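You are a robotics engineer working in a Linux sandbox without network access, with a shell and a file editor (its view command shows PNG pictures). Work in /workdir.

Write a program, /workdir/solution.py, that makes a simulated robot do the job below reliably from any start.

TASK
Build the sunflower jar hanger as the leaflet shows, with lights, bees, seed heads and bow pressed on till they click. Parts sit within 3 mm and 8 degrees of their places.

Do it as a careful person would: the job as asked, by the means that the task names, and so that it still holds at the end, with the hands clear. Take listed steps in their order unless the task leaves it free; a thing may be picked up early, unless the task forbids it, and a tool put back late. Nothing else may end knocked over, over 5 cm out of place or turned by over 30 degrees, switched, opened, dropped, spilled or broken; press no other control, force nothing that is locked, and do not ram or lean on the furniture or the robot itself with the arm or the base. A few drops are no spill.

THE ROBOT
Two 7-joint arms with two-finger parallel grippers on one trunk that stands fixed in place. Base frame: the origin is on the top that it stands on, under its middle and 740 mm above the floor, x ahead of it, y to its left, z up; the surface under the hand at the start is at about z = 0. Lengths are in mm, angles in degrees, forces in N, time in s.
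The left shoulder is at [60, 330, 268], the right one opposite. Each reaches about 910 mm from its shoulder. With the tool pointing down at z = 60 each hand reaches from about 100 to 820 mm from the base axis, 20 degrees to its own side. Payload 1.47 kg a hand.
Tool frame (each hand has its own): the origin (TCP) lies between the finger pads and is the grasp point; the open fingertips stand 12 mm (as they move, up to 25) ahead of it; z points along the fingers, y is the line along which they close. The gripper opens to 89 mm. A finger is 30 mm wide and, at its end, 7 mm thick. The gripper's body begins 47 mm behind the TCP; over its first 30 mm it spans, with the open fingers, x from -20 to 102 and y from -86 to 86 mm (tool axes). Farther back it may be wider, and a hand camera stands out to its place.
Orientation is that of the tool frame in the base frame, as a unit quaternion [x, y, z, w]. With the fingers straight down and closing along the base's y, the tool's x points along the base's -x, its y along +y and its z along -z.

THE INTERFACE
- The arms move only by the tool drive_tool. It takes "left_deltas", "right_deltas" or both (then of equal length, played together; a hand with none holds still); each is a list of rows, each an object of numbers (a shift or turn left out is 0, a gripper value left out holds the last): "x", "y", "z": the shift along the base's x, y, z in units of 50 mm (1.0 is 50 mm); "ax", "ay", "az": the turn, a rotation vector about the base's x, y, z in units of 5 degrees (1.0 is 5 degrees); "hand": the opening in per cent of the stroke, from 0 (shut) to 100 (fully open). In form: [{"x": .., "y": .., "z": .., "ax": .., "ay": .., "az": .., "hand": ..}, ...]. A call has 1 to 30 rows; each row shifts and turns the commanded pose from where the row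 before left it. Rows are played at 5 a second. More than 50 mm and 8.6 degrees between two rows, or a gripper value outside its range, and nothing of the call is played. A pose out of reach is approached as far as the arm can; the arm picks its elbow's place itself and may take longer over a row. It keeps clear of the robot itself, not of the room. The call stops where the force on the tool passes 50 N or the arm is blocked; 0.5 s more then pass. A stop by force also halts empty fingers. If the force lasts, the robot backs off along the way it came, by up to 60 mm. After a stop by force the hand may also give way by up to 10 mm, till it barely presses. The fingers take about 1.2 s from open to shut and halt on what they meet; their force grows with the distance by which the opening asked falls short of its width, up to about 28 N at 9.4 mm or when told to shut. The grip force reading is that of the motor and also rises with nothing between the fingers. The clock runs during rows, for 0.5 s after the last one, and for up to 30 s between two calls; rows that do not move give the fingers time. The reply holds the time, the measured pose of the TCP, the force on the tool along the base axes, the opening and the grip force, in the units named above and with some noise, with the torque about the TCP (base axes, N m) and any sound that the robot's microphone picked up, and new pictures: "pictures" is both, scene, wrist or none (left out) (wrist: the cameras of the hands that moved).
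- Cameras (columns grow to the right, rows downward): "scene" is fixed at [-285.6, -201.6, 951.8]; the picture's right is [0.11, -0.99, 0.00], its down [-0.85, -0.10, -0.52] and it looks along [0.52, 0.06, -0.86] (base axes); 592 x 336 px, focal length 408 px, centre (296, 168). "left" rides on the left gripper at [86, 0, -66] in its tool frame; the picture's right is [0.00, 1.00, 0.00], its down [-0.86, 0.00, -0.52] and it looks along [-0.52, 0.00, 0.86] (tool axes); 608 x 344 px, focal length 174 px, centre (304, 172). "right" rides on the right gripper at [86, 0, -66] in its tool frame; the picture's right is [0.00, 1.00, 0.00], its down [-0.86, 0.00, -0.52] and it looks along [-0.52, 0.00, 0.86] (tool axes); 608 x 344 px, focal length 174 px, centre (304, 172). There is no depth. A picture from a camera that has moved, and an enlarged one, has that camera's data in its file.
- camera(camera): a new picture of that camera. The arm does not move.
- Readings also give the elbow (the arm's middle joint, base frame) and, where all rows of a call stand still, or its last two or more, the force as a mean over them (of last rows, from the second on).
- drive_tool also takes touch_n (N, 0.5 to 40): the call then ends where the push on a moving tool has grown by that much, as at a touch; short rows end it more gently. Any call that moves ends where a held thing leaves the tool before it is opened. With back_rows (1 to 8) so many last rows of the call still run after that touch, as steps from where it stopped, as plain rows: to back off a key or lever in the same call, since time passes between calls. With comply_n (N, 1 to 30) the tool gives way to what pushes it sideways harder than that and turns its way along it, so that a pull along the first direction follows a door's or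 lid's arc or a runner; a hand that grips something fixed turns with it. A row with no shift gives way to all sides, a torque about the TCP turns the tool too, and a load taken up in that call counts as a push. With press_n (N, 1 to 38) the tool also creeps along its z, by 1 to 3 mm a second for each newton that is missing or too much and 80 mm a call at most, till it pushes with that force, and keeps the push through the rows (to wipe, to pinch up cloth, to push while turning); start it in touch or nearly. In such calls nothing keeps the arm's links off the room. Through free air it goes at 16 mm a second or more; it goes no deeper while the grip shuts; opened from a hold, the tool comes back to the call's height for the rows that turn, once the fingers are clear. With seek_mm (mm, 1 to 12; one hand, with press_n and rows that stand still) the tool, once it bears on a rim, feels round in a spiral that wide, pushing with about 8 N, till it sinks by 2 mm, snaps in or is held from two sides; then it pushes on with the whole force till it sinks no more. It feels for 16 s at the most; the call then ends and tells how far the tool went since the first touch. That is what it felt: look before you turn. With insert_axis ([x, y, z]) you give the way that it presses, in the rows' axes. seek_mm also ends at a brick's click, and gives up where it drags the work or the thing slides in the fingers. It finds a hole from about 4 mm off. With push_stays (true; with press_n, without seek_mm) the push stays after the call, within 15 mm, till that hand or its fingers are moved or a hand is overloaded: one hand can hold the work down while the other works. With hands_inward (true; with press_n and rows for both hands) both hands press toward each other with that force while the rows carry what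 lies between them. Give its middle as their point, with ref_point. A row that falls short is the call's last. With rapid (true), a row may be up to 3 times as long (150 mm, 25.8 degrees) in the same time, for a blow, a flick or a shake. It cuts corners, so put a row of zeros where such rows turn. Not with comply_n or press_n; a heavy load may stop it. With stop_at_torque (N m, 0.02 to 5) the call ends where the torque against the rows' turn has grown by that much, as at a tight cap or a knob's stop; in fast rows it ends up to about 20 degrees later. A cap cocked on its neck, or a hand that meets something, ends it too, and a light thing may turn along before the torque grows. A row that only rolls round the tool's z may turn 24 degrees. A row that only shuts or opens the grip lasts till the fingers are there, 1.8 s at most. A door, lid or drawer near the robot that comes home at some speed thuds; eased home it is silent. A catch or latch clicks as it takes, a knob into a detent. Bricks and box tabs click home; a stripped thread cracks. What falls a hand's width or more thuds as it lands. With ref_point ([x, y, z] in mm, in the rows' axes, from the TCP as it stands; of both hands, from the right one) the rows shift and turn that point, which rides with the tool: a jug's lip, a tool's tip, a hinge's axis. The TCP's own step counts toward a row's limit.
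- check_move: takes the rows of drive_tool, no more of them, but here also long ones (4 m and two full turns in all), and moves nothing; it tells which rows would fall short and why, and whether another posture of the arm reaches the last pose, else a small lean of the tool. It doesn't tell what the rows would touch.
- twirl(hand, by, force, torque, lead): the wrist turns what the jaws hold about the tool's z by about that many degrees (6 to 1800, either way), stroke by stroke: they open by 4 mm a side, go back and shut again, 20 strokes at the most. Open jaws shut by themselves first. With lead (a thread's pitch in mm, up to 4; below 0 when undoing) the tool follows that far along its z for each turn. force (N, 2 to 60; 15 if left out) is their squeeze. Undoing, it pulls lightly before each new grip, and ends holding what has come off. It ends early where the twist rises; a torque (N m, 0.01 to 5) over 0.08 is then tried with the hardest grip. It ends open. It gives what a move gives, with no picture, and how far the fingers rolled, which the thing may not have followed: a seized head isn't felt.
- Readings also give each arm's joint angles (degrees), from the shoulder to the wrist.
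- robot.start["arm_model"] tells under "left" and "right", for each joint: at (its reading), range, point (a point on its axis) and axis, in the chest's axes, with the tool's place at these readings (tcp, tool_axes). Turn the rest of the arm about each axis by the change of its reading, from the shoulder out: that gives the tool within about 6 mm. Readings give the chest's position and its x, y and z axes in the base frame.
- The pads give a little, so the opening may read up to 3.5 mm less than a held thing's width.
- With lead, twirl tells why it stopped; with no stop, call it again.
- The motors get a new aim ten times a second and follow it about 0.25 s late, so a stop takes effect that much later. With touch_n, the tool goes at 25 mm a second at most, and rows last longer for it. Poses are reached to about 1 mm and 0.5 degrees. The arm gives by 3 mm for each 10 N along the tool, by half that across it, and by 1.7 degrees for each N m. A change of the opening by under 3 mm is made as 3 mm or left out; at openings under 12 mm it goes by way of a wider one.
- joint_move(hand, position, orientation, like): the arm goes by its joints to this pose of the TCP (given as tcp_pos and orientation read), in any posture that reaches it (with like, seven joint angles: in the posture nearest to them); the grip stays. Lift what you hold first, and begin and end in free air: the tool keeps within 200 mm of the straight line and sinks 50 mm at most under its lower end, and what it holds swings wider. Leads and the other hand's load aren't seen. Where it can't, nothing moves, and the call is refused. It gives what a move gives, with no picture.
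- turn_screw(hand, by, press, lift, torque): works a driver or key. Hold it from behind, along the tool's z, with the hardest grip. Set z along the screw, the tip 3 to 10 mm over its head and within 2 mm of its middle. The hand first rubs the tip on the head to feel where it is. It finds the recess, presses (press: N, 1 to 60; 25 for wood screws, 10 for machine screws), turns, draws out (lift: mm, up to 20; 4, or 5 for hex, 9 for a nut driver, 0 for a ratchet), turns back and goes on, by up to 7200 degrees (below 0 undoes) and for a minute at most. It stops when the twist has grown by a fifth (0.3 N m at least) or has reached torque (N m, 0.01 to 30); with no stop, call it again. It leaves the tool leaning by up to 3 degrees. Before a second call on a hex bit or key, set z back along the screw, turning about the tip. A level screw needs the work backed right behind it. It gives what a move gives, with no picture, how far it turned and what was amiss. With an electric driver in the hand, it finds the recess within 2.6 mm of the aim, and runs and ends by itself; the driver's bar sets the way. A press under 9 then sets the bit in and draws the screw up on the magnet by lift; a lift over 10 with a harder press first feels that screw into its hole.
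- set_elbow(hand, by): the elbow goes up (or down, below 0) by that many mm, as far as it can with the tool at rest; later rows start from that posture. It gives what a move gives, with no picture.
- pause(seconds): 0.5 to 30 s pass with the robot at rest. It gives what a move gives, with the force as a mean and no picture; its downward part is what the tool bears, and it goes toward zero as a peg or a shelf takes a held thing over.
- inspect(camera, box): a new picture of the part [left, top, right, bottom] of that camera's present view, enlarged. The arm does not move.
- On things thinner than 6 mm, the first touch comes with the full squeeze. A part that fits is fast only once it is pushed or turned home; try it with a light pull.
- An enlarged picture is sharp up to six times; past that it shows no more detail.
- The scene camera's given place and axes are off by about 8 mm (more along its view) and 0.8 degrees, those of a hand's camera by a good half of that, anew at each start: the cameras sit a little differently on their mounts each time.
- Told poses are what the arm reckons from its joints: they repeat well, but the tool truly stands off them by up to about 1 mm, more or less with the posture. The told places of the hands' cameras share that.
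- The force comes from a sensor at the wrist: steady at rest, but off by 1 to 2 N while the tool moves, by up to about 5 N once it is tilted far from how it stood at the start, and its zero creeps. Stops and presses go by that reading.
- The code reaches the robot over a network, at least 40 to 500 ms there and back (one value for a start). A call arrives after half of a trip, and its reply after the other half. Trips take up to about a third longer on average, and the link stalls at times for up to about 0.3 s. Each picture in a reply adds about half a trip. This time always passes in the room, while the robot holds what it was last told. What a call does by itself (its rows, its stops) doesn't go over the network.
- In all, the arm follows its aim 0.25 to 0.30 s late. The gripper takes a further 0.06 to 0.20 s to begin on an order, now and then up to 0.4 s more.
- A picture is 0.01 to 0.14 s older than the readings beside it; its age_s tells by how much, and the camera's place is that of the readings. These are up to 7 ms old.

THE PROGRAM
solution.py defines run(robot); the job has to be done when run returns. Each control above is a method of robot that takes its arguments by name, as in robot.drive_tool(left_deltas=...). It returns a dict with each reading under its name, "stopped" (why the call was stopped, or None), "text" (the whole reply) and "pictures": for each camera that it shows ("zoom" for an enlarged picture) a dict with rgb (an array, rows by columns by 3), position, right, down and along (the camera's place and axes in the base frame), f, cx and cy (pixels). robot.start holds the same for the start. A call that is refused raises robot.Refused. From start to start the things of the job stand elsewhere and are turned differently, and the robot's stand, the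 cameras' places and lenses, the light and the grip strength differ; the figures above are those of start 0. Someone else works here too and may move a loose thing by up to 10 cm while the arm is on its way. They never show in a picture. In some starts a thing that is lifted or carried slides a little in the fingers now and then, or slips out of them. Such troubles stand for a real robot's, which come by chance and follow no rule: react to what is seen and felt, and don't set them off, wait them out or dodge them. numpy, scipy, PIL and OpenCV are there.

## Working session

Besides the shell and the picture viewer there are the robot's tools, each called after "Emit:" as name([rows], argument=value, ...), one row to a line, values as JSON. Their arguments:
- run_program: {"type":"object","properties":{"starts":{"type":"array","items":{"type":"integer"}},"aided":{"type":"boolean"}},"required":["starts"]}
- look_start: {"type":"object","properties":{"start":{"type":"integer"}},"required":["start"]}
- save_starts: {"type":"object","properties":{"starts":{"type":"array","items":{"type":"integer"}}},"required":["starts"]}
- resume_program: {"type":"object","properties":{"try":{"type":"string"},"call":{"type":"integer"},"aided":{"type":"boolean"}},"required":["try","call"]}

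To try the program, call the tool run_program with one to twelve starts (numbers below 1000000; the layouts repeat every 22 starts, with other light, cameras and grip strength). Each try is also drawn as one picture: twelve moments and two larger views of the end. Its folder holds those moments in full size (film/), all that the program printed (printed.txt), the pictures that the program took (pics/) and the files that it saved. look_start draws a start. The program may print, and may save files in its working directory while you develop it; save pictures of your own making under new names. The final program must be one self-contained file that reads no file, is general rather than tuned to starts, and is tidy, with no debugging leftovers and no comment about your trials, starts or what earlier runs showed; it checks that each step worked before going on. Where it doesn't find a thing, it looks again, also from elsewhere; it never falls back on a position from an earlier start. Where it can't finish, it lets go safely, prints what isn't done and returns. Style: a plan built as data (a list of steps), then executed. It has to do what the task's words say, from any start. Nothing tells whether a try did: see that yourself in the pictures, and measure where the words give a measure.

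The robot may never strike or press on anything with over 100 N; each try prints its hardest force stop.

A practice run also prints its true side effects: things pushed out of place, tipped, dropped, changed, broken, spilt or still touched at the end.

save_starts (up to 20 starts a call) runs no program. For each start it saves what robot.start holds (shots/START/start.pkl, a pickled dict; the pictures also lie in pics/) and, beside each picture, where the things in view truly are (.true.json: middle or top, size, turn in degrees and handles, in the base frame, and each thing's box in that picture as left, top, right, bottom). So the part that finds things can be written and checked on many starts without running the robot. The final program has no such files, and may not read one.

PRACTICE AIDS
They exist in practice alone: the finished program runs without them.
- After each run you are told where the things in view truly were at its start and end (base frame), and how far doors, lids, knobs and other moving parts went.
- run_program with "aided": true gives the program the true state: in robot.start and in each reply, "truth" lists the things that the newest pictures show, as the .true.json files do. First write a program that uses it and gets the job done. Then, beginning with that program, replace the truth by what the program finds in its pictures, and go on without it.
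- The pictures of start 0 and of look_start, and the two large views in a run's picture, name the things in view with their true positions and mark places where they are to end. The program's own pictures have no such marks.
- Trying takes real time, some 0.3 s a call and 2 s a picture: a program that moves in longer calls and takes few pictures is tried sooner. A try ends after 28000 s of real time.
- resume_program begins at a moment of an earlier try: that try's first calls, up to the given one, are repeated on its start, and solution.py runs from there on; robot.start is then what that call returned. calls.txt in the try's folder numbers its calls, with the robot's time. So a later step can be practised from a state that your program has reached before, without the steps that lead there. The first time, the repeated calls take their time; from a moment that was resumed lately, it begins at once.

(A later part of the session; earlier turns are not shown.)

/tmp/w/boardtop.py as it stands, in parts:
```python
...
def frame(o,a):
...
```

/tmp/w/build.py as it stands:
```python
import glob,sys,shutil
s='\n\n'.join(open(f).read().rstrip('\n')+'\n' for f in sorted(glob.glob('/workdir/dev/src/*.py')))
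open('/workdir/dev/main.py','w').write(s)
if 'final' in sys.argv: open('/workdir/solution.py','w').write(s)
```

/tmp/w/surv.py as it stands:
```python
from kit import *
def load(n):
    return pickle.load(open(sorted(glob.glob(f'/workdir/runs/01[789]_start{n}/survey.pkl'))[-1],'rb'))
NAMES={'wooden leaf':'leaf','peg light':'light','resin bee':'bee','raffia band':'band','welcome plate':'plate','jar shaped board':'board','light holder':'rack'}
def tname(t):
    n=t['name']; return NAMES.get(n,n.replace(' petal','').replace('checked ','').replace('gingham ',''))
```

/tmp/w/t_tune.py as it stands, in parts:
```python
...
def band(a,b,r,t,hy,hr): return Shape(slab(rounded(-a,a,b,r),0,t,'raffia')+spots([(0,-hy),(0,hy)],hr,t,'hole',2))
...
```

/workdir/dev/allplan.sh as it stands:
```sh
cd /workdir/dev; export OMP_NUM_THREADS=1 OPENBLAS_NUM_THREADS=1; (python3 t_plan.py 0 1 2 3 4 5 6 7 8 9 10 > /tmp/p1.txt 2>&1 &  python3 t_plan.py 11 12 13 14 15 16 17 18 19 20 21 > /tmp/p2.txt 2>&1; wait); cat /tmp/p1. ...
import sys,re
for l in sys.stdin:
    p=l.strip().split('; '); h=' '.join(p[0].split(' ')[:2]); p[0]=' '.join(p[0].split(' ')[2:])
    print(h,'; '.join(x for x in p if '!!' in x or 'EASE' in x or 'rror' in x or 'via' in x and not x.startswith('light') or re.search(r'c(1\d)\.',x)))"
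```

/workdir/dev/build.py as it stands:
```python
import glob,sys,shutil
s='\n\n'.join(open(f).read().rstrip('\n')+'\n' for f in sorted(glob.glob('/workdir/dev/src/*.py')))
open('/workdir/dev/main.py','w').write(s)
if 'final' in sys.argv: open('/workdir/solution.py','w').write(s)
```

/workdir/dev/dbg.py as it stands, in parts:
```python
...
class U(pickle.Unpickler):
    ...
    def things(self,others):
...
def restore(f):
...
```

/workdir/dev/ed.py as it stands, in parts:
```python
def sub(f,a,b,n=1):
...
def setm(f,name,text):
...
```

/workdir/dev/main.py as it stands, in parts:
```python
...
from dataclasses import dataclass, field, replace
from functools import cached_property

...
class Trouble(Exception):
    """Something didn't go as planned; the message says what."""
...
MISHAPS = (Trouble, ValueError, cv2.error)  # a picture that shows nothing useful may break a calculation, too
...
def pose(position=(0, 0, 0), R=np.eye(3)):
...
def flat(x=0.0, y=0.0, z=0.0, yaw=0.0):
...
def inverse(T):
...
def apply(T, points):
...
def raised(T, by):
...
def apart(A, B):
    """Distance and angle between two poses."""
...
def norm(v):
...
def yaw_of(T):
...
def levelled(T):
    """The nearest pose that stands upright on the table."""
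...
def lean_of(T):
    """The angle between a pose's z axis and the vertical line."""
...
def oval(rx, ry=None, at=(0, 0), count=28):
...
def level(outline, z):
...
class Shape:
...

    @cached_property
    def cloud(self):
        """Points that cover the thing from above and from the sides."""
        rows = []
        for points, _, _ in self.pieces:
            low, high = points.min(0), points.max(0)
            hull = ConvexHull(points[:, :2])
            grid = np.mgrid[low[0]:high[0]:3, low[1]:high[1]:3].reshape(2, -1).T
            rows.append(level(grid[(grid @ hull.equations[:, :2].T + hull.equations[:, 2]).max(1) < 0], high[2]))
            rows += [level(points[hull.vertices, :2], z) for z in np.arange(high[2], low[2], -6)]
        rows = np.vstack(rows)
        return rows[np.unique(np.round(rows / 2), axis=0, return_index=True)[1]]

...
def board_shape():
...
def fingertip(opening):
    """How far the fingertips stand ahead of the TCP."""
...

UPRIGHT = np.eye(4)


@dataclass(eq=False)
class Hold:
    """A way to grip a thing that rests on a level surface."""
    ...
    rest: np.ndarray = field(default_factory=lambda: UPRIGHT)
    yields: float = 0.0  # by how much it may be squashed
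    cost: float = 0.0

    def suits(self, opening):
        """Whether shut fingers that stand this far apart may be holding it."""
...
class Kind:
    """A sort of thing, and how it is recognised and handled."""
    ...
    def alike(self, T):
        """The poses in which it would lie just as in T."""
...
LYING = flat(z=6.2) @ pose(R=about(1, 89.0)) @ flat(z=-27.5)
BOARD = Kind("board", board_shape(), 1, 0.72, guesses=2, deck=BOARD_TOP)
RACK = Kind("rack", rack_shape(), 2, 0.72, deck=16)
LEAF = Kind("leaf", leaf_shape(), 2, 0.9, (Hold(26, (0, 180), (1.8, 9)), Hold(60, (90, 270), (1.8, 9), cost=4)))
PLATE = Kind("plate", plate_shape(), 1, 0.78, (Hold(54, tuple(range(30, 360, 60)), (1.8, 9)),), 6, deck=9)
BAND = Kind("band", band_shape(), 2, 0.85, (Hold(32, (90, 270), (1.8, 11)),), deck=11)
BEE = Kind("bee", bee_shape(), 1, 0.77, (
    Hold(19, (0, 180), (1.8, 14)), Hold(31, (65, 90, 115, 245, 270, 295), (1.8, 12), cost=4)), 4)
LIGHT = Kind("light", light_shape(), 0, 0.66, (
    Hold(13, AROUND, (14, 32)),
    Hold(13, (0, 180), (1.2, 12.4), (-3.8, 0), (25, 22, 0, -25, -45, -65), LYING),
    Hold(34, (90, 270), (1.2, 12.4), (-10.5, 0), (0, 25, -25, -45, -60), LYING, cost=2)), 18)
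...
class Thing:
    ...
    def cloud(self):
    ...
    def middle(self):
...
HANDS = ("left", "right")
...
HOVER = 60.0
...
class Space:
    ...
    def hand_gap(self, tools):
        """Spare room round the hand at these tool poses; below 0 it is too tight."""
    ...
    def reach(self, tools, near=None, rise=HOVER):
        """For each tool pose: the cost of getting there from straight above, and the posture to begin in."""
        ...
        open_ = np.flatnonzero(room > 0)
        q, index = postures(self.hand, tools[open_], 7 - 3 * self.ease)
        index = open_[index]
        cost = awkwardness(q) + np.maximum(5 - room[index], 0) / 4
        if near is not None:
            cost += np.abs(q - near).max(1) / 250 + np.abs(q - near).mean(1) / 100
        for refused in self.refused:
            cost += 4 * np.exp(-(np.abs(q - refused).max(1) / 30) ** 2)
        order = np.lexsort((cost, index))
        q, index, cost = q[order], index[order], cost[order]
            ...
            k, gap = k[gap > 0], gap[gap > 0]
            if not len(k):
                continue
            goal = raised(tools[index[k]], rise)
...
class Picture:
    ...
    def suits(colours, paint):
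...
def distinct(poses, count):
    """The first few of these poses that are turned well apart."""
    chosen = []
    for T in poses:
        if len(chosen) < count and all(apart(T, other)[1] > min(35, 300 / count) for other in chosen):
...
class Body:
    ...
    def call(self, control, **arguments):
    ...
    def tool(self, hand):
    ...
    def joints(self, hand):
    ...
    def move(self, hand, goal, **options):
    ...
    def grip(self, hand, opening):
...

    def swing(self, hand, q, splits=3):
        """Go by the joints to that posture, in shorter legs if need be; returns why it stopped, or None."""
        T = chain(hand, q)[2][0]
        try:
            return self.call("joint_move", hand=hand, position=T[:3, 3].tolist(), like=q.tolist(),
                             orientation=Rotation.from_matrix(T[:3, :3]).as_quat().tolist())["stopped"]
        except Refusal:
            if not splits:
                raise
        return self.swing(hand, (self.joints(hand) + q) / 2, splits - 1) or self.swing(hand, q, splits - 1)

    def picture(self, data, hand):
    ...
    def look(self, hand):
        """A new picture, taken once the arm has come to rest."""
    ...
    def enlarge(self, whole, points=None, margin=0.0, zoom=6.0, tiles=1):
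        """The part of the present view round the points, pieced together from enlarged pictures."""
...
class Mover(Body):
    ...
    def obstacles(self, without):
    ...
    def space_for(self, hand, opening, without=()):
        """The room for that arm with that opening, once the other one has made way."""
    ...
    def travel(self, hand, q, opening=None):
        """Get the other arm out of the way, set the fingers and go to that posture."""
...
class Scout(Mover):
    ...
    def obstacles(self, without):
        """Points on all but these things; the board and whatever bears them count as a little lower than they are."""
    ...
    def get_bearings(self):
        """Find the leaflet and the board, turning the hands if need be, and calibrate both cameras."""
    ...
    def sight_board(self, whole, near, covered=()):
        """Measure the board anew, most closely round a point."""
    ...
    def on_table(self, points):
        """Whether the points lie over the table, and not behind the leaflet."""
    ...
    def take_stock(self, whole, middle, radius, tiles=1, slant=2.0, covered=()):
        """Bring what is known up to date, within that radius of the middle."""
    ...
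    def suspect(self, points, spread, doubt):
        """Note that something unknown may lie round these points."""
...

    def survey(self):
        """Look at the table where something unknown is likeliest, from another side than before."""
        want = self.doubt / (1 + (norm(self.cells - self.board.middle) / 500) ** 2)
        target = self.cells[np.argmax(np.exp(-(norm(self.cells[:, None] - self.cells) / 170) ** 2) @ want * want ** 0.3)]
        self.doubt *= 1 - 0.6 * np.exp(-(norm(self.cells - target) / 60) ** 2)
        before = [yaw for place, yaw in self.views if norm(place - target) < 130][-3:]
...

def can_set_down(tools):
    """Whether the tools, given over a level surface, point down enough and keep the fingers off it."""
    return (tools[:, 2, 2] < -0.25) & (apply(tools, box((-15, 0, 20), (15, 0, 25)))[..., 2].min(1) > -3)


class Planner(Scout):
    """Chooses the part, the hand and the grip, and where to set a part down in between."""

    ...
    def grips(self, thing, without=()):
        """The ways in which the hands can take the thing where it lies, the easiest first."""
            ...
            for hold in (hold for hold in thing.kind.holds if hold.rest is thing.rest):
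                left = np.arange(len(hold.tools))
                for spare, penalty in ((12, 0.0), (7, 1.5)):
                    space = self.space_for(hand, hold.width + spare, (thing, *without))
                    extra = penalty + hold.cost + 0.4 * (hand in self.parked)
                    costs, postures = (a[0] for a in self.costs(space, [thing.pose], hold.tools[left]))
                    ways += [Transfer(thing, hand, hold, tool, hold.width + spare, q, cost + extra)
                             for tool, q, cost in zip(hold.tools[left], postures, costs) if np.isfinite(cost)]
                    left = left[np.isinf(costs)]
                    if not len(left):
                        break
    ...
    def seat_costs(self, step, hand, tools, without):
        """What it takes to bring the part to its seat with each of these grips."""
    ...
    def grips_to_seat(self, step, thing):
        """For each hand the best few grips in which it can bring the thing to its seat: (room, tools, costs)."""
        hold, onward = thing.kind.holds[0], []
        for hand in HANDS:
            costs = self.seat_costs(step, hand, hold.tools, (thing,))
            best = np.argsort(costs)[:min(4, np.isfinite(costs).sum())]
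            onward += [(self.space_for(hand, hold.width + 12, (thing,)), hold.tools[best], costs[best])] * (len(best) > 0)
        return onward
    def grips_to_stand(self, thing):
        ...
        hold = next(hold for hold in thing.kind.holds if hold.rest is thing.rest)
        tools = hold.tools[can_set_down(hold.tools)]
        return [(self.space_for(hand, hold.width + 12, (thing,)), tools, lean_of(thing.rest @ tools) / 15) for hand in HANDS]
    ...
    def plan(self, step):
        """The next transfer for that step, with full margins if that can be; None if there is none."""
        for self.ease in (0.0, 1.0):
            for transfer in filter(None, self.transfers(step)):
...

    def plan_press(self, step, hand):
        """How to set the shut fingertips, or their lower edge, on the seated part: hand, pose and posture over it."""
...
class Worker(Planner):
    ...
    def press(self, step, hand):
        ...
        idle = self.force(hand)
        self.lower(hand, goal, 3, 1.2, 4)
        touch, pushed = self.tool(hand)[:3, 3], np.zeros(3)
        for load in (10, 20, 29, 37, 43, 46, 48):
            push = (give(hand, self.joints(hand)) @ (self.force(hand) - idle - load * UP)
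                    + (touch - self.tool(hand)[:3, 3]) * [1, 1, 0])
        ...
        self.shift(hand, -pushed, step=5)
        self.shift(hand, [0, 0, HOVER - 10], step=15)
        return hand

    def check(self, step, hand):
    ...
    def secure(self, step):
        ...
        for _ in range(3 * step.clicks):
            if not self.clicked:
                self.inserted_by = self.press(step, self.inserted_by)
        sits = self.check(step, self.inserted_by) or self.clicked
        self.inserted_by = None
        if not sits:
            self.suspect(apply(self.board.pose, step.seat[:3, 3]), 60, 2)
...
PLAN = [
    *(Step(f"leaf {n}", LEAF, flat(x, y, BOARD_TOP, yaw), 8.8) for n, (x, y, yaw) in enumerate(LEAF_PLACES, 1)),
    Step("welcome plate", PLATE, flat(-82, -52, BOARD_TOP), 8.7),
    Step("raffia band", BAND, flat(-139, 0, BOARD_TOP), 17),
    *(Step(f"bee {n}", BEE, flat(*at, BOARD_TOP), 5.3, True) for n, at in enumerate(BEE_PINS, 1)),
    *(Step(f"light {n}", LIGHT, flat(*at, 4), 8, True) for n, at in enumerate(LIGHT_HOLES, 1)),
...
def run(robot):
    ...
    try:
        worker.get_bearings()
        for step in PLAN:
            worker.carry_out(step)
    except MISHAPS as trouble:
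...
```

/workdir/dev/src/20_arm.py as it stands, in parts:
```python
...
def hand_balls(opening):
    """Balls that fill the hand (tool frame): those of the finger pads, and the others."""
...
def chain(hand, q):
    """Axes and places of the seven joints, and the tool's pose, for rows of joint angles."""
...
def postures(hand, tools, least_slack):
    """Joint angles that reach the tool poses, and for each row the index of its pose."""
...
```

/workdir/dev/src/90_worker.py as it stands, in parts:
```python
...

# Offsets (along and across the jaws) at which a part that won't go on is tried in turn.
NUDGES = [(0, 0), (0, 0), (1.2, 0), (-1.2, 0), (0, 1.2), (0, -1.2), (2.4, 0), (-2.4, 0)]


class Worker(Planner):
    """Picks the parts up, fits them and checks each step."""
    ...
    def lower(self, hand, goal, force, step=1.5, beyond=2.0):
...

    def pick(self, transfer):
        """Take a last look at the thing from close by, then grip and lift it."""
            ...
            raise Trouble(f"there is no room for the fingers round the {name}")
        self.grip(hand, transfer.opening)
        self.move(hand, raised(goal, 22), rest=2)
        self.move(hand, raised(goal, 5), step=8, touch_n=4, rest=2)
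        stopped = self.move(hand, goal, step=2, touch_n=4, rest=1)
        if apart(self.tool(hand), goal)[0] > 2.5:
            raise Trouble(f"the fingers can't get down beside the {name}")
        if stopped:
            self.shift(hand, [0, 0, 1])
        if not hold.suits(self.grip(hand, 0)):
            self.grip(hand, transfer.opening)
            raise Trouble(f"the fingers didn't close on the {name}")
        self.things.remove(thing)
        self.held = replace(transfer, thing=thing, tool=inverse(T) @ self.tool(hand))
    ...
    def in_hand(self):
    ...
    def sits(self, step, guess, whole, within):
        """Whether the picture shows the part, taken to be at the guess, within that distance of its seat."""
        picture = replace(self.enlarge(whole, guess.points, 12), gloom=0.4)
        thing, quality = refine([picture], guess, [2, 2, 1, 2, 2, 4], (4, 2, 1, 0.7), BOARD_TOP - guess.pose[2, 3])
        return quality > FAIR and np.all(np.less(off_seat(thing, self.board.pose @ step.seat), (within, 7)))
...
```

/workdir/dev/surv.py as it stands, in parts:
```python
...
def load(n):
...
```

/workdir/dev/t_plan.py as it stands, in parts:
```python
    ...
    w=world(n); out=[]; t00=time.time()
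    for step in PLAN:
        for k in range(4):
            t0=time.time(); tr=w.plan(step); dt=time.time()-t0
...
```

```bash
cd /workdir/dev; python3 - <<'E'
from ed import *
sub('00','from functools import cached_property','from functools import cache, cached_property')
sub('10','''UPRIGHT = np.eye(4)
''','''UPRIGHT = np.eye(4)
# Further grips for where there is little room: the tool's tilt, and how far it stands off the middle and higher.
CRAMPED_GRIPS = ([(tilt, 0, 0) for tilt in (7, -7, 20, -21, 35, -35, 44, -52)] + [(0, 0, 3), (14, 0, 2), (-14, 0, 2)]
                 + [(tilt, aside, 0) for tilt in (0, 8, -8) for aside in (9, -9)])
''')
sub('10','''    @cached_property
    def tools(self):
        """The tool's poses, in the thing's frame."""
        x, z = np.mgrid[-15:16, 0:38].reshape(2, -1)
        tools = []
        for R in (downward(yaw, tilt) for tilt in self.tilts for yaw in self.jaws):
            pad = np.c_[x, 0 * x, fingertip(self.width) - z] @ R.T
            height = self.band[0] - pad[:, 2].min()
            bearing = pad[pad[:, 2] + height < self.band[1], :2].mean(0)
            tools.append(inverse(self.rest) @ pose((*(self.at - bearing), height), R))
        return np.array(tools)
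''','''    @cache
    def tools(self, cramped=False):
        """The tool's poses, in the thing's frame."""
        x, z = np.mgrid[-15:16, 0:38].reshape(2, -1)
        tools = []
        for tilt, aside, higher in [(tilt, 0, 0) for tilt in self.tilts] + CRAMPED_GRIPS * bool(cramped):
            for R in (downward(yaw, tilt) for yaw in self.jaws):
                pad = np.c_[x, 0 * x, fingertip(self.width) - z] @ R.T
                height = self.band[0] + higher - pad[:, 2].min()
                bearing = pad[pad[:, 2] + height < self.band[1], :2].mean(0) + aside * R[:2, 0]
                tools.append(inverse(self.rest) @ pose((*(self.at - bearing), height), R))
        return np.array(tools)
''')
sub('10','BOARD = Kind("board", board_shape(), 1, 0.72, guesses=2, deck=BOARD_TOP)','BOARD = Kind("board", board_shape(), 1, 0.72, (Hold(28, AROUND, (14, 22), POSTS["large"]),), 2, BOARD_TOP)')
sub('30','''            cost += 4 * np.exp(-(np.abs(q - refused).max(1) / 30) ** 2)
''','''            distance, angle = apart(chain(self.hand, refused)[2], tools[index])
            cost += 3 * np.exp(-(np.abs(q - refused).max(1) / 30) ** 2) + 3 * np.exp(-(distance / 90) ** 2 - (angle / 12) ** 2)
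''')
sub('30','''        if not len(k):
''','''        if not len(k):
''') if 0 else None
sub('30','''        q, index = postures(self.hand, tools[open_], 7 - 3 * self.ease)
''','''        q, index = postures(self.hand, tools[open_], 7 - 3 * self.ease)
        if not len(q):
            return costs[copies], best[copies]
''')
setm('60','swing','''
    def swing(self, hand, q, splits=3):
        """Go by the joints to that posture, in shorter legs or at last by rows; returns why it stopped, or None."""
        T = chain(hand, q)[2][0]
        with suppress(Refusal):
            return self.call("joint_move", hand=hand, position=T[:3, 3].tolist(), like=q.tolist(),
                             orientation=Rotation.from_matrix(T[:3, :3]).as_quat().tolist())["stopped"]
        if splits:
            return self.swing(hand, (self.joints(hand) + q) / 2, splits - 1) or self.swing(hand, q, splits - 1)
        return self.move(hand, T, step=15) or ("it fell short" if np.abs(self.joints(hand) - q).max() > 10 else None)
''')
# planner
setm('80','can_set_down','''
def can_set_down(tools):
    """Whether the tools, given over a level surface, point down and keep the hand off it."""
    balls = hand_balls(20)[1]
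    return ((tools[:, 2, 2] < -0.25) & ((apply(tools, balls[:, :3])[..., 2] - balls[:, 3]).min(1) > 4)
            & (apply(tools, box((-15, 0, 20), (15, 0, 25)))[..., 2].min(1) > -3))
''')
sub('80','''                left = np.arange(len(hold.tools))
''','''                tools = hold.tools(self.ease > 0)
''')
sub('80','''[thing.pose], hold.tools[left]))''','''[thing.pose], tools))''')
sub('80','''zip(hold.tools[left], postures, costs) if np.isfinite(cost)]
                    left = left[np.isinf(costs)]
                    if not len(left):''','''zip(tools, postures, costs) if np.isfinite(cost)]
                    tools = tools[np.isinf(costs)]
                    if not len(tools):''')
sub('80','''        chosen = []
        for k in np.argsort(cost):''','''        chosen = []
        for k in np.argsort(cost + 0.3 * RANDOM.random(len(cost))):''')
sub('80','''        hold, onward = thing.kind.holds[0], []
        for hand in HANDS:
            costs = self.seat_costs(step, hand, hold.tools, (thing,))
''','''        hold, onward = thing.kind.holds[0], []
        tools = hold.tools(self.ease > 0)
        for hand in HANDS:
            costs = self.seat_costs(step, hand, tools, (thing,))
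''')
sub('80','hold.tools[best], costs[best])]','tools[best], costs[best])]')
sub('80','tools = hold.tools[can_set_down(hold.tools)]','tools = hold.tools()[can_set_down(hold.tools())]')
sub('80','for self.ease in (0.0, 1.0):','for self.ease in (0.0, 0.3, 1.0):')
sub('80','''    def plan_press(self''','''    def crampedness(self, step, shift):
        """How hard the step's seat is to get at, with the board shifted so far; 0 if there is room enough."""
        step = replace(step, seat=inverse(self.board.pose) @ pose(shift) @ self.board.pose @ step.seat)
        cost = min(self.seat_costs(step, hand, step.kind.holds[0].tools(), (self.board,)).min() for hand in HANDS)
        return np.clip(cost - 2.5, 0, 10)

    def plan_slide(self, steps):
        """The shift of the board that gives most room at these seats without its running into anything."""
        others = cKDTree(self.obstacles((self.board,))[:, :2])
        outline = self.board.cloud[::5]

        def cost(shift):
            room = others.query(outline[:, :2] + shift[:2])[0].min() if others.n else np.inf
            return (sum(self.crampedness(step, shift) for step in steps) + norm(shift) / 30 + max(20 - room, 0) / 5
                    + 10 * (~self.on_table(outline + 1.3 * shift)).any())

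        return min([np.zeros(3), *level(oval(20, count=12), 0), *level(oval(33, count=12), 0)], key=cost)

    def plan_press(self''')
# worker
sub('90','''# Offsets (along and across the jaws) at which a part that won't go on is tried in turn.
NUDGES = [(0, 0), (0, 0), (1.2, 0), (-1.2, 0), (0, 1.2), (0, -1.2), (2.4, 0), (-2.4, 0)]


''','')
sub('90','''        self.grip(hand, transfer.opening)
        self.move(hand, raised(goal, 22), rest=2)
        self.move(hand, raised(goal, 5), step=8, touch_n=4, rest=2)
        stopped = self.move(hand, goal, step=2, touch_n=4, rest=1)
        if apart(self.tool(hand), goal)[0] > 2.5:
            raise Trouble(f"the fingers can't get down beside the {name}")
        if stopped:
            self.shift(hand, [0, 0, 1])
        if not hold.suits(self.grip(hand, 0)):
            self.grip(hand, transfer.opening)
            raise Trouble(f"the fingers didn't close on the {name}")
''','''        self.close_on(transfer, goal)
''')
sub('90','''    def pick(self, transfer):''','''    def close_on(self, transfer, goal):
        """Go down round the thing to that pose of the tool, and shut the fingers on it."""
        hand, name = transfer.hand, transfer.thing.kind.name
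        self.grip(hand, transfer.opening)
        self.move(hand, raised(goal, 22), rest=2)
        self.move(hand, raised(goal, 5), step=8, touch_n=4, rest=2)
        stopped = self.move(hand, goal, step=2, touch_n=4, rest=1)
        if apart(self.tool(hand), goal)[0] > 2.5:
            self.refused[hand].append(self.joints(hand))
            raise Trouble(f"the fingers can't get down beside the {name}")
        if stopped:
            self.shift(hand, [0, 0, 1])
        if not transfer.hold.suits(self.grip(hand, 0)):
            self.grip(hand, transfer.opening)
            raise Trouble(f"the fingers didn't close on the {name}")

    def slide_board(self, transfer, shift):
        """Draw the board over the table by its large post."""
        hand = transfer.hand
        self.travel(hand, transfer.posture, STROKE)
        self.sight_board(self.look(hand), self.board.middle)
        self.close_on(transfer, self.board.pose @ transfer.tool)
        before = self.tool(hand)
        self.shift(hand, shift, step=3, touch_n=14, rest=2)
        self.board.pose = levelled(self.tool(hand) @ inverse(before) @ self.board.pose)
        self.grip(hand, transfer.opening)
        self.shift(hand, [0, 0, HOVER], step=15)
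        self.grip(hand, STROKE)
        whole = self.look(hand)
        self.sight_board(whole, self.board.middle)
        self.take_stock(whole, self.board.middle, 260, 2)

    def make_room(self, steps):
        """Draw the board a little away from the robot, if that is in the way at one of the seats."""
        cramped = [step for step in steps if self.crampedness(step, np.zeros(3))]
        start, shift = self.board.middle, None
        for _ in range(3 * bool(cramped)):
            try:
                while shift is None and not self.seen[norm(self.cells - start) < 240][self.doubt[norm(self.cells - start) < 240] > 0.5].all():
                    self.survey()
                shift = self.plan_slide(cramped) if shift is None else shift
                ways = self.grips(self.board)
                if ways and norm(start + shift - self.board.middle) > 8:
                    self.slide_board(ways[0], (start + shift - self.board.middle) * [1, 1, 0])
            except MISHAPS as trouble:
                self.recover(trouble)

    def pick(self, transfer):''')
setm('90','insert','''
    def feel_in(self, step, hand, goal, width):
        """Lower the held part to the tool's goal, feeling round if it bears on a rim; returns whether it went in."""
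        for height in (6, 2.5):
            self.move(hand, raised(goal, step.entry + height), step=4, rest=2)
        left, inside = self.lower(hand, goal, 4), min(step.entry - 2.2, 3.5)
        if left > step.entry + 3:
            self.refused[hand].append(self.joints(hand))
            self.suspect(goal[:3, 3], 60, 2)
            raise Trouble(f"something is in the way of the {step.kind.name}")
        if left > inside:
            self.shift(hand, [], rest=2, press_n=5, seek_mm=width, insert_axis=[0, 0, -1])
        return self.tool(hand)[2, 3] - goal[2, 3] < inside

    def insert(self, step):
        """Put the held part onto its pin or into its hole, and let go once it is there."""
        held, hand = self.held, self.held.hand
        seats = step.kind.alike(step.seat)
        seat = seats[self.carry(self.board.pose @ seats)]
        self.clicked = went_in = False
        for width in (2.5, 2.5, 4, 4):
            self.move(hand, raised(self.board.pose @ seat @ held.tool, step.entry + 12), step=15, touch_n=8)
            whole, before = self.look(hand), self.in_hand()
            thing = self.sight_held(whole)
            self.sight_board(whole, apply(self.board.pose, seat[:3, 3]), [thing])
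            goal = self.board.pose @ seat @ held.tool
            if np.any(np.greater(apart(self.tool(hand), raised(goal, step.entry + 12)), (25, 10))):
                raise Trouble(f"the {step.kind.name} or the board has shifted")
            sure = went_in and np.all(np.less(off_seat(thing, before.pose), (1.5, 4)))  # it went in without sliding
            went_in = self.feel_in(step, hand, goal, width)
            if went_in and (self.clicked or sure or self.sits(step, self.in_hand(), self.look(hand), 4)):
                self.inserted_by = hand
                return self.release(8)
            self.shift(hand, [0, 0, goal[2, 3] + step.entry + 6 - self.tool(hand)[2, 3]], step=8)
        held.troubles += 1
        raise Trouble(f"the {step.kind.name} won't go on")
''')
sub('90','''        picture = replace(self.enlarge(whole, guess.points, 12), gloom=0.4)
''','''        self.sight_board(whole, guess.middle, [guess])
        picture = replace(self.enlarge(whole, guess.points, 12), gloom=0.4)
''')
E
grep -n "def check" -A14 src/90_worker.py
```

```text
221:    def check(self, step, hand):
222-        """Look at the board, from other sides if need be; returns whether the part sits on it as it should."""
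223-        self.open_wide(hand, step.kind.holds[0].width)
224-        for turn in (0, 120, 120):
225-            seated = Thing(step.kind, self.board.pose @ step.seat)
226-            yaws = yaw_of(self.tool(hand)) + 180 + turn + np.array([-60, -30, 0, 30, 60])
227-            if turn and not self.view(hand, seated.middle, 190, (15, 30, 45), yaws):
228-                continue
229-            whole = self.look(hand)
230-            self.sight_board(whole, seated.middle, [seated])
231-            if self.sits(step, Thing(step.kind, self.board.pose @ step.seat), whole, 2.5):
232-                return True
233-        return False
234-
235-    def secure(self, step):
```

```bash
cd /workdir/dev; python3 - <<'E'
from ed import *
sub('90','''        self.sight_board(whole, guess.middle, [guess])
        picture''','''        picture''')
sub('90','''        if left > inside:
            self.shift(hand, [], rest=2, press_n=5, seek_mm=width, insert_axis=[0, 0, -1])
        return self.tool(hand)[2, 3] - goal[2, 3] < inside
''','''        if left > inside:
            self.shift(hand, [], rest=2, press_n=5, seek_mm=width, insert_axis=[0, 0, -1])
            x, y, left = self.tool(hand)[:3, 3] - goal[:3, 3]
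            if left < inside:
                self.board.pose = flat(x, y) @ self.board.pose
        return left < inside
''')
setm('90','make_room','''
    def make_room(self, steps):
        """Draw the board a little away from the robot, if that is in the way at one of the seats."""
        cramped, goal = [step for step in steps if self.crampedness(step, np.zeros(3))], None
        for _ in range(3 * bool(cramped)):
            try:
                if goal is None:
                    self.survey(self.board.middle)
                    self.survey(self.board.middle)
                    goal = self.board.middle + self.plan_slide(cramped)
                shift, ways = (goal - self.board.middle) * [1, 1, 0], self.grips(self.board)
                if ways and norm(shift) > 8:
                    self.slide_board(ways[0], shift)
            except MISHAPS as trouble:
                print(f"board: {trouble}")
                self.recover(trouble)
''')
sub('75','''    def survey(self):
        """Look at the table where something unknown is likeliest, from another side than before."""
        want = self.doubt / (1 + (norm(self.cells - self.board.middle) / 500) ** 2)
        target = self.cells[np.argmax(np.exp(-(norm(self.cells[:, None] - self.cells) / 170) ** 2) @ want * want ** 0.3)]
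''','''    def survey(self, target=None):
        """Look at the target, or where something unknown is likeliest, from another side than before."""
        if target is None:
            want = self.doubt / (1 + (norm(self.cells - self.board.middle) / 500) ** 2)
            target = self.cells[np.argmax(np.exp(-(norm(self.cells[:, None] - self.cells) / 170) ** 2) @ want * want ** 0.3)]
''')
sub('95','''        worker.get_bearings()
''','''        worker.get_bearings()
        worker.make_room(PLAN)
''')
sub('90','''        self.lower(hand, goal, 3, 1.2, 4)
        touch, pushed = self.tool(hand)[:3, 3], np.zeros(3)
        for load in (10, 20, 29, 37, 43, 46, 48):
''','''        loads = (10, 20, 29, 37, 43, 46, 48) if self.lower(hand, goal, 3, 1.2, 4) < 5 else ()
        touch, pushed = self.tool(hand)[:3, 3], np.zeros(3)
        for load in loads:
''')
sub('90','''        self.shift(hand, [0, 0, HOVER - 10], step=15)
        return hand
''','''        if not self.clicked:
            self.refused[hand].append(self.joints(hand))
        self.shift(hand, [0, 0, HOVER - 10], step=15)
        return hand
''')
s=open('t_plan.py').read()
s=s.replace("    for step in PLAN:\n","""    cr=[st for st in PLAN if w.crampedness(st,np.zeros(3))]
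    if cr:
        sh=w.plan_slide(cr); ways=w.grips(w.board); out.append(f'x x; EASE SLIDE {[(st.name,round(float(w.crampedness(st,0*sh)),1),round(float(w.crampedness(st,sh)),1)) for st in cr]} {sh[:2].round()} grips {len(ways)} room {cKDTree(w.obstacles((w.board,))[:,:2]).query(w.board.cloud[:,:2]+sh[:2])[0].min():.0f}'); w.board.pose=pose(sh)@w.board.pose
    for step in PLAN:\n""")
open('t_plan.py','w').write(s)
E
python3 build.py; time bash allplan.sh
```

```text
0 12s EASE SLIDE [('leaf 2', 1.9, 0.0), ('bee 3', 10.0, 0.1)] [17. 29.] grips 120 room 24; EASE0.0 press bee 3 l t15; !!light 5 NONE ([])
1 15s EASE SLIDE [('bee 3', 10.0, 0.3)] [17. 10.] grips 134 room 59
2 13s welcome plate: via(light l c6.9 tilt25 [229. 128.]->[ 87. -127.])
3 14s EASE bee 3 c19.8; bee 3: via(bee r c19.8 tilt14 [ 176. -341.]->[ 270. -383.])
4 15s 
5 12s leaf 3 r c10.5 tilt27
6 12s leaf 3 r c11.6 tilt42; welcome plate: via(light l c5.2 tilt25 [558. 85.]->[576. 233.])
7 13s leaf 3: via(leaf l c12.6 tilt14 [ 176. -316.]->[ 122. -136.]); welcome plate: via(light l c7.8 tilt25 [515. 277.]->[625. 205.]); bee 3: via(bee l c12.5 tilt27 [679. 88.]->[508. 83.])
8 12s 
9 12s 
10 13s EASE SLIDE [('bee 3', 10.0, 0.2)] [29. 16.] grips 129 room 18
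11 14s EASE SLIDE [('bee 3', 1.8, 0.1)] [17. 10.] grips 128 room 22; light 5: via(light r c11.4 tilt25 [235. 249.]->[200. 89.])
12 12s leaf 3: via(leaf r c17.1 tilt27 [ 177. -366.]->[ 245. -575.]); EASE0.0 press light 3 l t15
13 15s EASE leaf 3 c10.4; leaf 3: via(leaf l c10.4 tilt8 [ 142. -260.]->[ 128. -155.])
14 13s leaf 3 r c10.5 tilt42
15 12s EASE light 5 c11.5
16 12s 
17 13s 
18 12s EASE SLIDE [('bee 3', 10.0, 0.5)] [ 17. -10.] grips 126 room 45; leaf 3: via(leaf r c10.8 tilt27 [101. 31.]->[244. 35.]); welcome plate: via(light l c8.4 tilt25 [224. 523.]->[135. 607.]); bee 3: via(bee l c10.5 tilt0 [488. 511.]->[525. 629.]); EASE0.0 press bee 3 r t15
19 13s 
20 12s EASE0.0 press light 3 l t15
21 14s !!leaf 3 NONE ([[141.0, -267.0]])
real	2m25.378s
user	4m46.411s
sys	0m0.352s
```

```bash
cd /workdir/dev; export OMP_NUM_THREADS=1; python3 - <<'E'
import sys; sys.argv=['x']
from t_why import *
w=world(21); t=min(w.things,key=lambda t:norm(t.middle[:2]-[141,-267])); print(t.middle,yaw_of(t.pose))
for ease in (0,1,1.3):
  w.ease=ease
  for hand in HANDS:
    H=t.kind.holds[0]; sp=w.space_for(hand,33,(t,)); T=t.pose@H.tools(True); g=np.array([sp.hand_gap(raised(T,h)) for h in (0,12,24,36,48,60)]); c=sp.reach(T)[0]
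    k=np.argsort(-g.min(0))[:3]; print(ease,hand,np.isfinite(c).sum(),[(round(yaw_of(T[i])),round(lean_of(T[i])),g[:,i].round().tolist()) for i in k])
w.ease=0
w0=world(0); L=Thing(LIGHT,flat(-75,36,0,0)@LYING)
import json,glob
for f in glob.glob('/workdir/shots/0/pics/*true.json'): print([ (t['centre'],t['yaw']) for t in json.load(open(f)) if 'light' in t['name']] if isinstance(json.load(open(f)),list) else list(json.load(open(f))))
E
```

```text
[ 140.6  -267.32    4.5 ] 57.94203308320173
0 left 0 [(-122, 52, [-2.0, -7.0, -9.0, -10.0, -8.0, -5.0]), (58, 44, [-9.0, -8.0, -11.0, -12.0, -10.0, -7.0]), (-122, 42, [-6.0, -8.0, -11.0, -12.0, -11.0, -8.0])]
0 right 0 [(-122, 52, [-2.0, -7.0, -9.0, -10.0, -8.0, -5.0]), (58, 44, [-9.0, -8.0, -11.0, -12.0, -10.0, -7.0]), (-122, 42, [-6.0, -8.0, -11.0, -12.0, -11.0, -8.0])]
1 left 0 [(58, 8, [-1.0, -2.0, -2.0, 1.0, 5.0, 4.0]), (-122, 52, [4.0, -1.0, -3.0, -4.0, -2.0, 1.0]), (58, 14, [-0.0, -1.0, -2.0, -4.0, -5.0, -3.0])]
1 right 0 [(58, 8, [-1.0, -2.0, -2.0, 1.0, 5.0, 4.0]), (-122, 52, [4.0, -1.0, -3.0, -4.0, -2.0, 1.0]), (58, 14, [-0.0, -1.0, -2.0, -4.0, -5.0, -3.0])]
1.3 left 1 [(58, 8, [3.0, 1.0, 2.0, 4.0, 8.0, 8.0]), (-122, 52, [5.0, 1.0, -1.0, -2.0, -0.0, 3.0]), (58, 14, [3.0, 2.0, 0.0, -2.0, -3.0, -2.0])]
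1.3 right 0 [(58, 8, [3.0, 1.0, 2.0, 4.0, 8.0, 8.0]), (-122, 52, [5.0, 1.0, -1.0, -2.0, -0.0, 3.0]), (58, 14, [3.0, 2.0, 0.0, -2.0, -3.0, -2.0])]
['time_s', 'things']
['time_s', 'things']
['time_s', 'things']
```

```bash
cd /workdir/dev; python3 - <<'E'
from ed import *
sub('10','''# Further grips for where there is little room: the tool's tilt, and how far it stands off the middle and higher.''','''# Further grips for where there is little room: the tool's tilt, the share of the play used, and mm higher up.''')
sub('10','for aside in (9, -9)])','for aside in (0.6, -0.6, 1, -1)])')
sub('10','+ aside * R[:2, 0]','+ aside * self.play * R[:2, 0]')
sub('10','''    yields: float = 0.0  # by how much it may be squashed
''','''    yields: float = 0.0  # by how much it may be squashed
    play: float = 10.0  # how far the pads may stand off the middle
''')
sub('10','Hold(26, (0, 180), (1.8, 9))','Hold(26, (0, 180), (1.8, 9), play=18)')
sub('10','Hold(32, (90, 270), (1.8, 11))','Hold(32, (90, 270), (1.8, 11), play=40)')
sub('10','Hold(19, (0, 180), (1.8, 14))','Hold(19, (0, 180), (1.8, 14), play=13)')
E
python3 build.py; export OMP_NUM_THREADS=1; python3 t_plan.py 21 13 3 15 12 7; python3 - <<'E'
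import json,glob
for f in glob.glob('/workdir/shots/0/pics/*true.json'): print([(t.get('centre'),t.get('yaw')) for t in json.load(open(f))['things'] if 'light' in t['name']])
E
```

```text
21 14s EASE leaf 3 c4.0; light 4: via(light l c7.0 tilt25 [637. 112.]->[627. 106.] 1s); light 5: via(light l c7.1 tilt25 [508.  85.]->[508.  74.] 0s)
13 15s EASE leaf 3 c10.1; leaf 3: via(leaf l c10.1 tilt8 [ 142. -260.]->[ 128. -155.] 1s); light 4: via(light l c7.3 tilt25 [487. 102.]->[498. 102.] 1s); light 5: via(light l c7.1 tilt25 [538. 101.]->[528. 101.] 1s)
3 15s EASE bee 3 c19.7; bee 3: via(bee r c19.7 tilt14 [ 176. -341.]->[ 270. -383.] 1s); light 4: via(light l c8.8 tilt25 [ 137. -195.]->[ 106. -167.] 1s); light 5: via(light l c8.5 tilt25 [119. -62.]->[ 107. -125.] 1s); small yellow ring r c5.7 tilt27 0s
15 13s EASE light 5 c12.0; large orange ring r c6.6 tilt27 0s
12 12s leaf 1 l c5.7 tilt28 0s; leaf 3: via(leaf r c17.2 tilt27 [ 177. -366.]->[ 245. -545.] 0s); EASE0.0 press light 3 l t15
7 13s leaf 3: via(leaf l c12.3 tilt14 [ 176. -316.]->[ 123. -166.] 0s); welcome plate: via(light l c7.8 tilt25 [515. 277.]->[625. 205.] 0s); bee 3: via(bee l c12.5 tilt27 [679.  88.]->[508.  83.] 1s); light 5: via(light l c7.1 tilt25 [156. -35.]->[ 122. -136.] 1s)
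[([137.0, -111.0, 6.0], 123.0), ([32.0, 195.0, 6.0], 167.0), ([367.0, 41.0, 6.0], 39.0), ([445.0, -48.0, 6.0], 132.0)]
[([137.0, -111.0, 6.0], 123.0), ([32.0, 195.0, 6.0], 167.0), ([367.0, 41.0, 6.0], 39.0), ([445.0, -48.0, 6.0], 132.0)]
[([137.0, -111.0, 6.0], 123.0), ([32.0, 195.0, 6.0], 167.0), ([367.0, 41.0, 6.0], 39.0), ([445.0, -48.0, 6.0], 132.0)]
```

```bash
cd /workdir/dev; export OMP_NUM_THREADS=1; ls ../runs/026_start0/st | grep -E "state|trouble" | tail -3; python3 - <<'E'
import sys; sys.argv=['x']
from dbg import *
from t_why import why
w=restore(sorted(glob.glob('/workdir/runs/026_start0/st/*_state.pkl'))[-1]); w.refused={h:[] for h in HANDS}
L=min(w.things,key=lambda t:norm(t.middle[:2]-[-77,35])); print(L.kind.name,L.middle,yaw_of(L.pose@inverse(LYING)))
w.things=[t for t in w.things if t.kind is not LIGHT or t is L]
for k in range(3):
    tr=w.plan(PLAN[12])
    if not tr: print('none'); break
    print(w.ease,tr.hand,tr.hold.width,'c%.1f'%tr.cost,'tilt',lean_of(tr.thing.pose@tr.tool),None if tr.spot is None else (tr.spot[:3,3],tr.spot[2,2]))
    if tr.spot is None: break
    w.things.remove(tr.thing); w.things.append(Thing(LIGHT,tr.spot))
E
```

```text
0741_trouble.pkl
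0769_trouble.pkl
0774_trouble.pkl
light [-76.67  35.07   6.2 ] 67.2999210867362
none
```

```bash
cd /workdir/dev; export OMP_NUM_THREADS=1; python3 - <<'E'
import sys; sys.argv=['x']
from dbg import *
from t_why import why,terms
w=restore(sorted(glob.glob('/workdir/runs/026_start0/st/*_state.pkl'))[-1]); w.refused={h:[] for h in HANDS}
L=min(w.things,key=lambda t:norm(t.middle[:2]-[-77,35])); print(w.leaflet[:2,3],yaw_of(w.leaflet),apply(inverse(w.leaflet),L.middle))
for w.ease in (0,1):
  for hand in HANDS:
    for H in LIGHT.holds[1:]: print(w.ease,hand,H.width,why(w.space_for(hand,H.width+7,(L,)),L.pose@H.tools(True)))
E
python3 mont.py /workdir/v/m.png 2 1.6 ../runs/026_start0/ov/0133_stock.jpg ../start0/pics/000_scene.png
```

```text
[532.01 -58.57] 44.693196355641525 [-366.84  494.66    6.2 ]
0 left 13 [y-113 t35 hand rob-20 arm own-17] [y67 t35 hand rob-20 arm own1]
0 left 34 [y-23 t52 hand pth-4 arm th21] [y-23 t60 hand pth-4 arm th21]
0 right 13 [y-113 t45 hand rob-15 arm rob-9] [y67 t44 hand rob-15 arm rob-7]
0 right 34 [y-23 t52 hand pth-4 arm th21] [y-23 t60 hand pth-4 arm th21]
1 left 13 [y-113 t35 hand rob-20 arm own-17] [y67 t35 hand rob-20 arm own1]
1 left 34 [y-23 t52 hand pth-4 arm th21] [y-23 t60 hand pth-4 arm th21]
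1 right 13 [y-113 t45 hand rob-15 arm rob-9] [y67 t44 hand rob-15 arm rob-7]
1 right 34 [y-23 t52 hand pth-4 arm th21] [y-23 t60 hand pth-4 arm th21]
```

View /workdir/v/m.png

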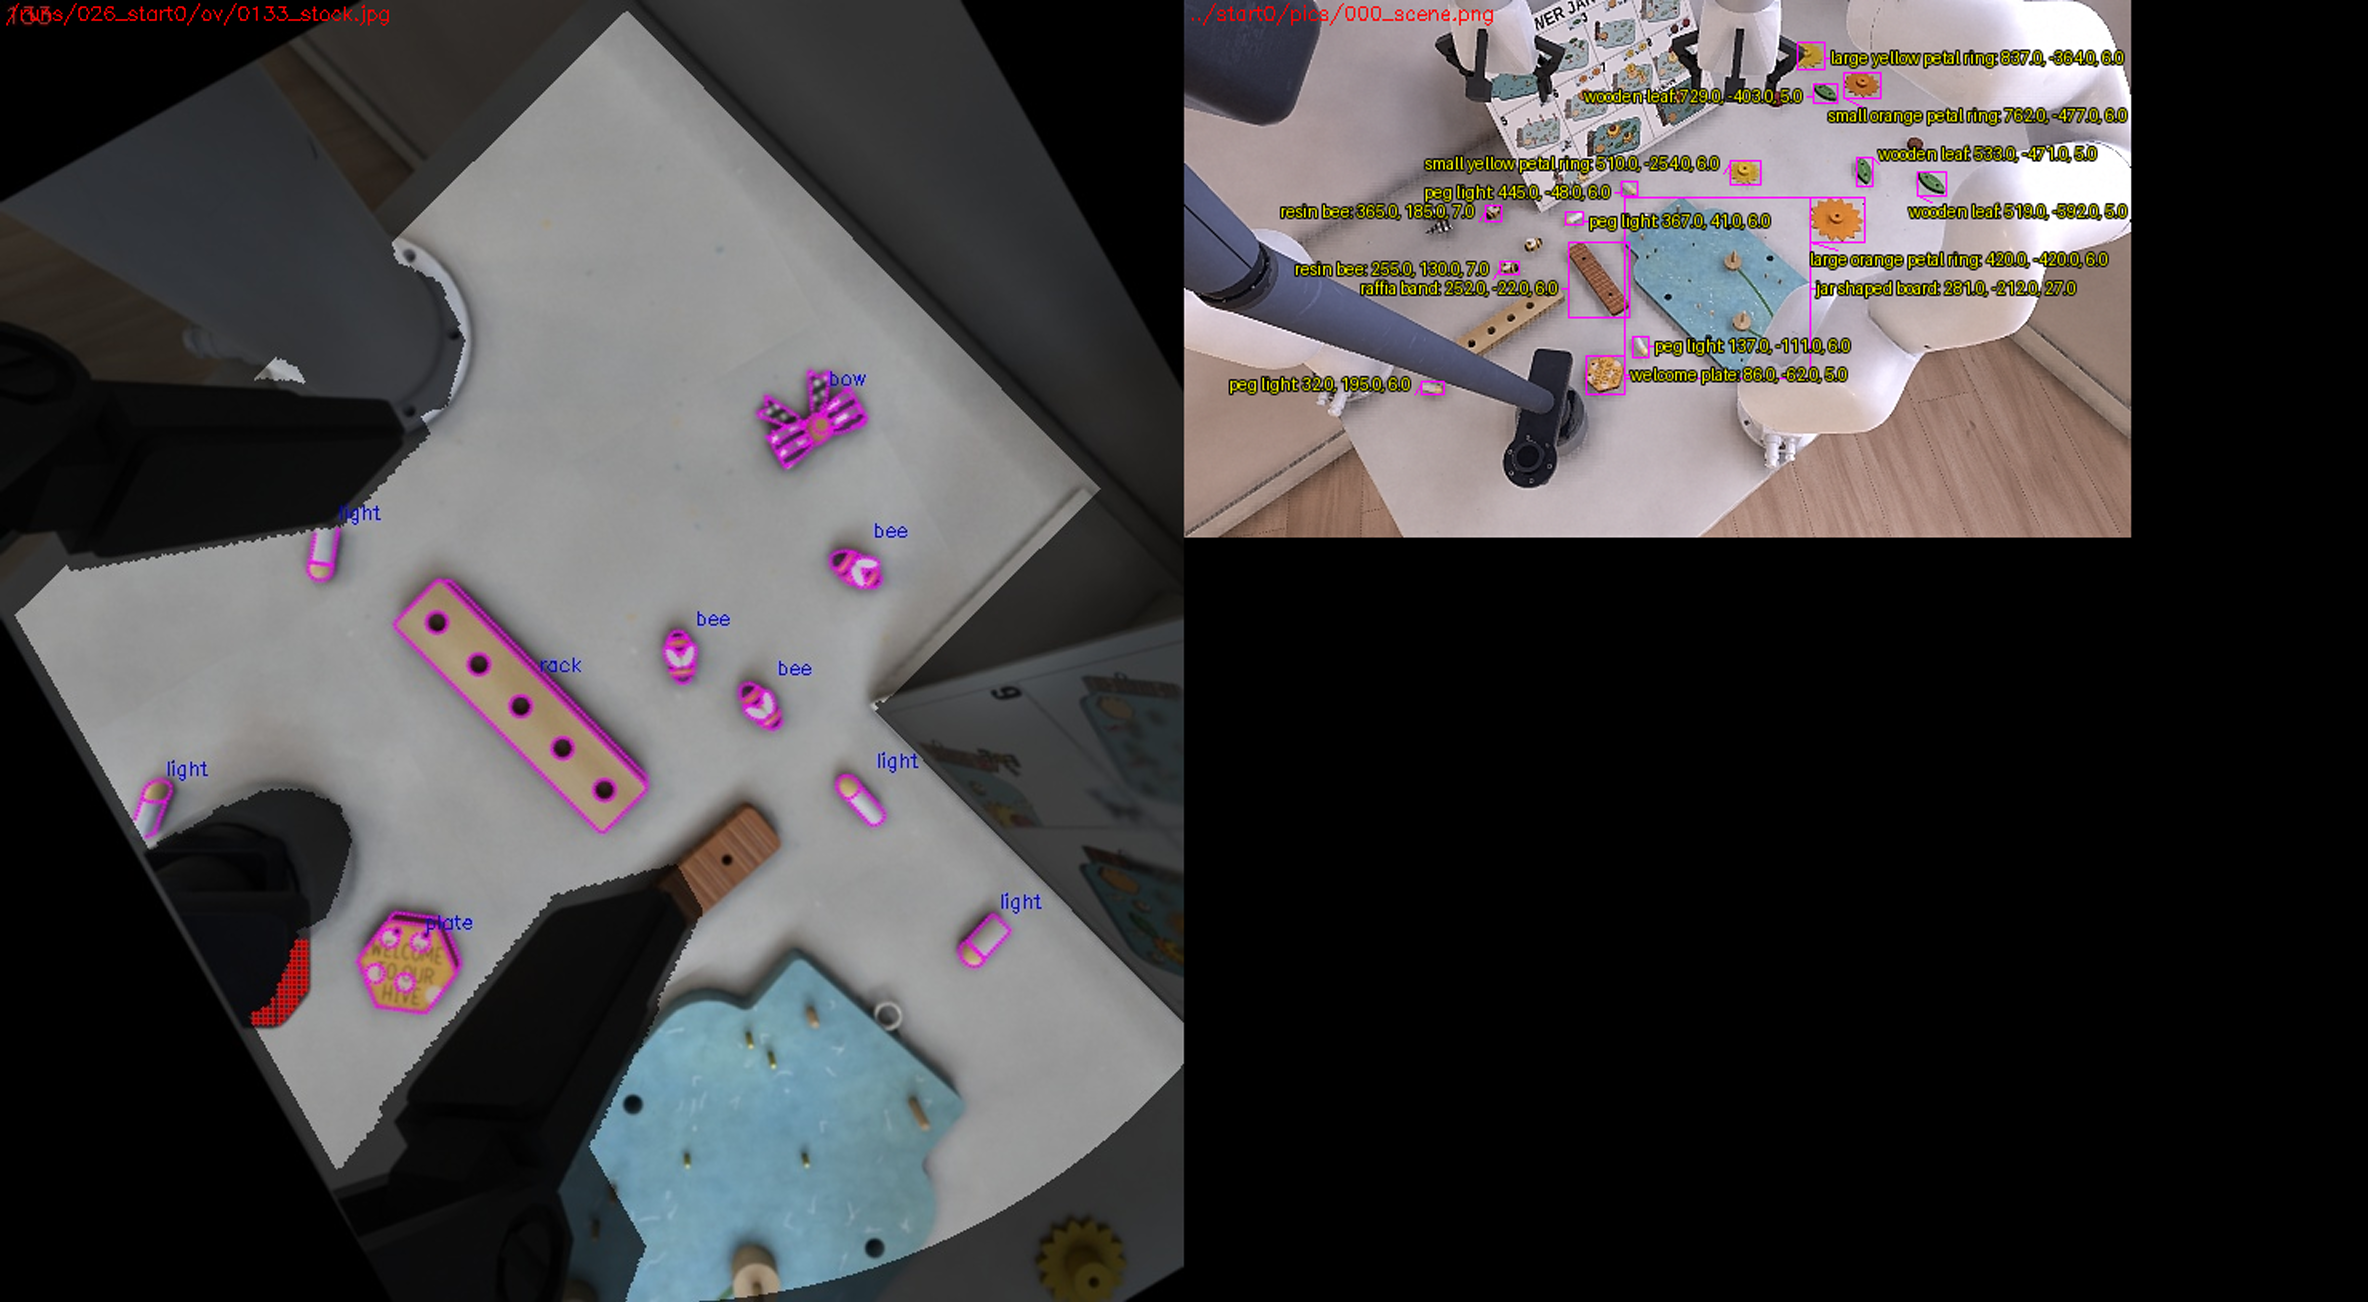

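```bash
cd /workdir/dev; export OMP_NUM_THREADS=1; python3 - <<'E'
import sys; sys.argv=['x']
from dbg import *
from t_why import why,terms
w=restore(sorted(glob.glob('/workdir/runs/026_start0/st/*_state.pkl'))[-1]); w.refused={h:[] for h in HANDS}
L=min(w.things,key=lambda t:norm(t.middle[:2]-[-77,35])); c=w.clutter; c=c[norm(c[:,:2]-L.middle[:2])<60]; print(len(c),c.min(0),c.max(0), len(w.clutter))
w.clutter=np.zeros((0,3))
for w.ease in (0,1):
  for hand in HANDS:
    for H in LIGHT.holds[2:]: print(w.ease,hand,H.width,why(w.space_for(hand,H.width+7,(L,)),L.pose@H.tools(True)))
w.things=[t for t in w.things if t.kind is not LIGHT or t is L]
for k in range(3):
    tr=w.plan(PLAN[12])
    if not tr: print('none'); break
    print(w.ease,tr.hand,tr.hold.width,'c%.1f'%tr.cost,'tilt',lean_of(tr.thing.pose@tr.tool),None if tr.spot is None else (tr.spot[:3,3],tr.spot[2,2]))
    if tr.spot is None: break
    w.things.remove(tr.thing); w.things.append(Thing(LIGHT,tr.spot))
E
grep -n "stock" ../runs/026_start0/trace.txt | awk '{print $1,$4,$5,$6,$(NF-3),$(NF-2)}' | awk '$6>0' | head -20
```

```text
71 [-112.33   -1.1     6.  ] [-58.33  13.9    6.  ] 397
0 left 34 [y-23 t60 hand rob4 arm th21] [y-23 t52 hand rob-2 arm th21]
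0 right 34 [y-23 t60 hand rob4 arm th21] [y-23 t52 hand rob-2 arm th21]
1 left 34 [y-23 t60 hand rob4 arm th21] [y-23 t52 hand rob-2 arm th21]
1 right 34 [y-23 t60 hand rob4 arm th21] [y-23 t52 hand rob-2 arm th21]
none
4:[77 [298.0, -234.0] 444.0 unk 381
19:[133 [236.0, 169.0] 444.0 unk 100
21:[149 [593.0, -618.0] 444.0 unk 23
23:[155 [728.0, -403.0] 85.00000084451257 unk 237
89:[375 [84.0, -63.0] 85.7 unk 6
116:[463 [-62.0, -126.0] 444.0 unk 191
130:[522 [342.0, 105.0] 444.0 unk 66
```

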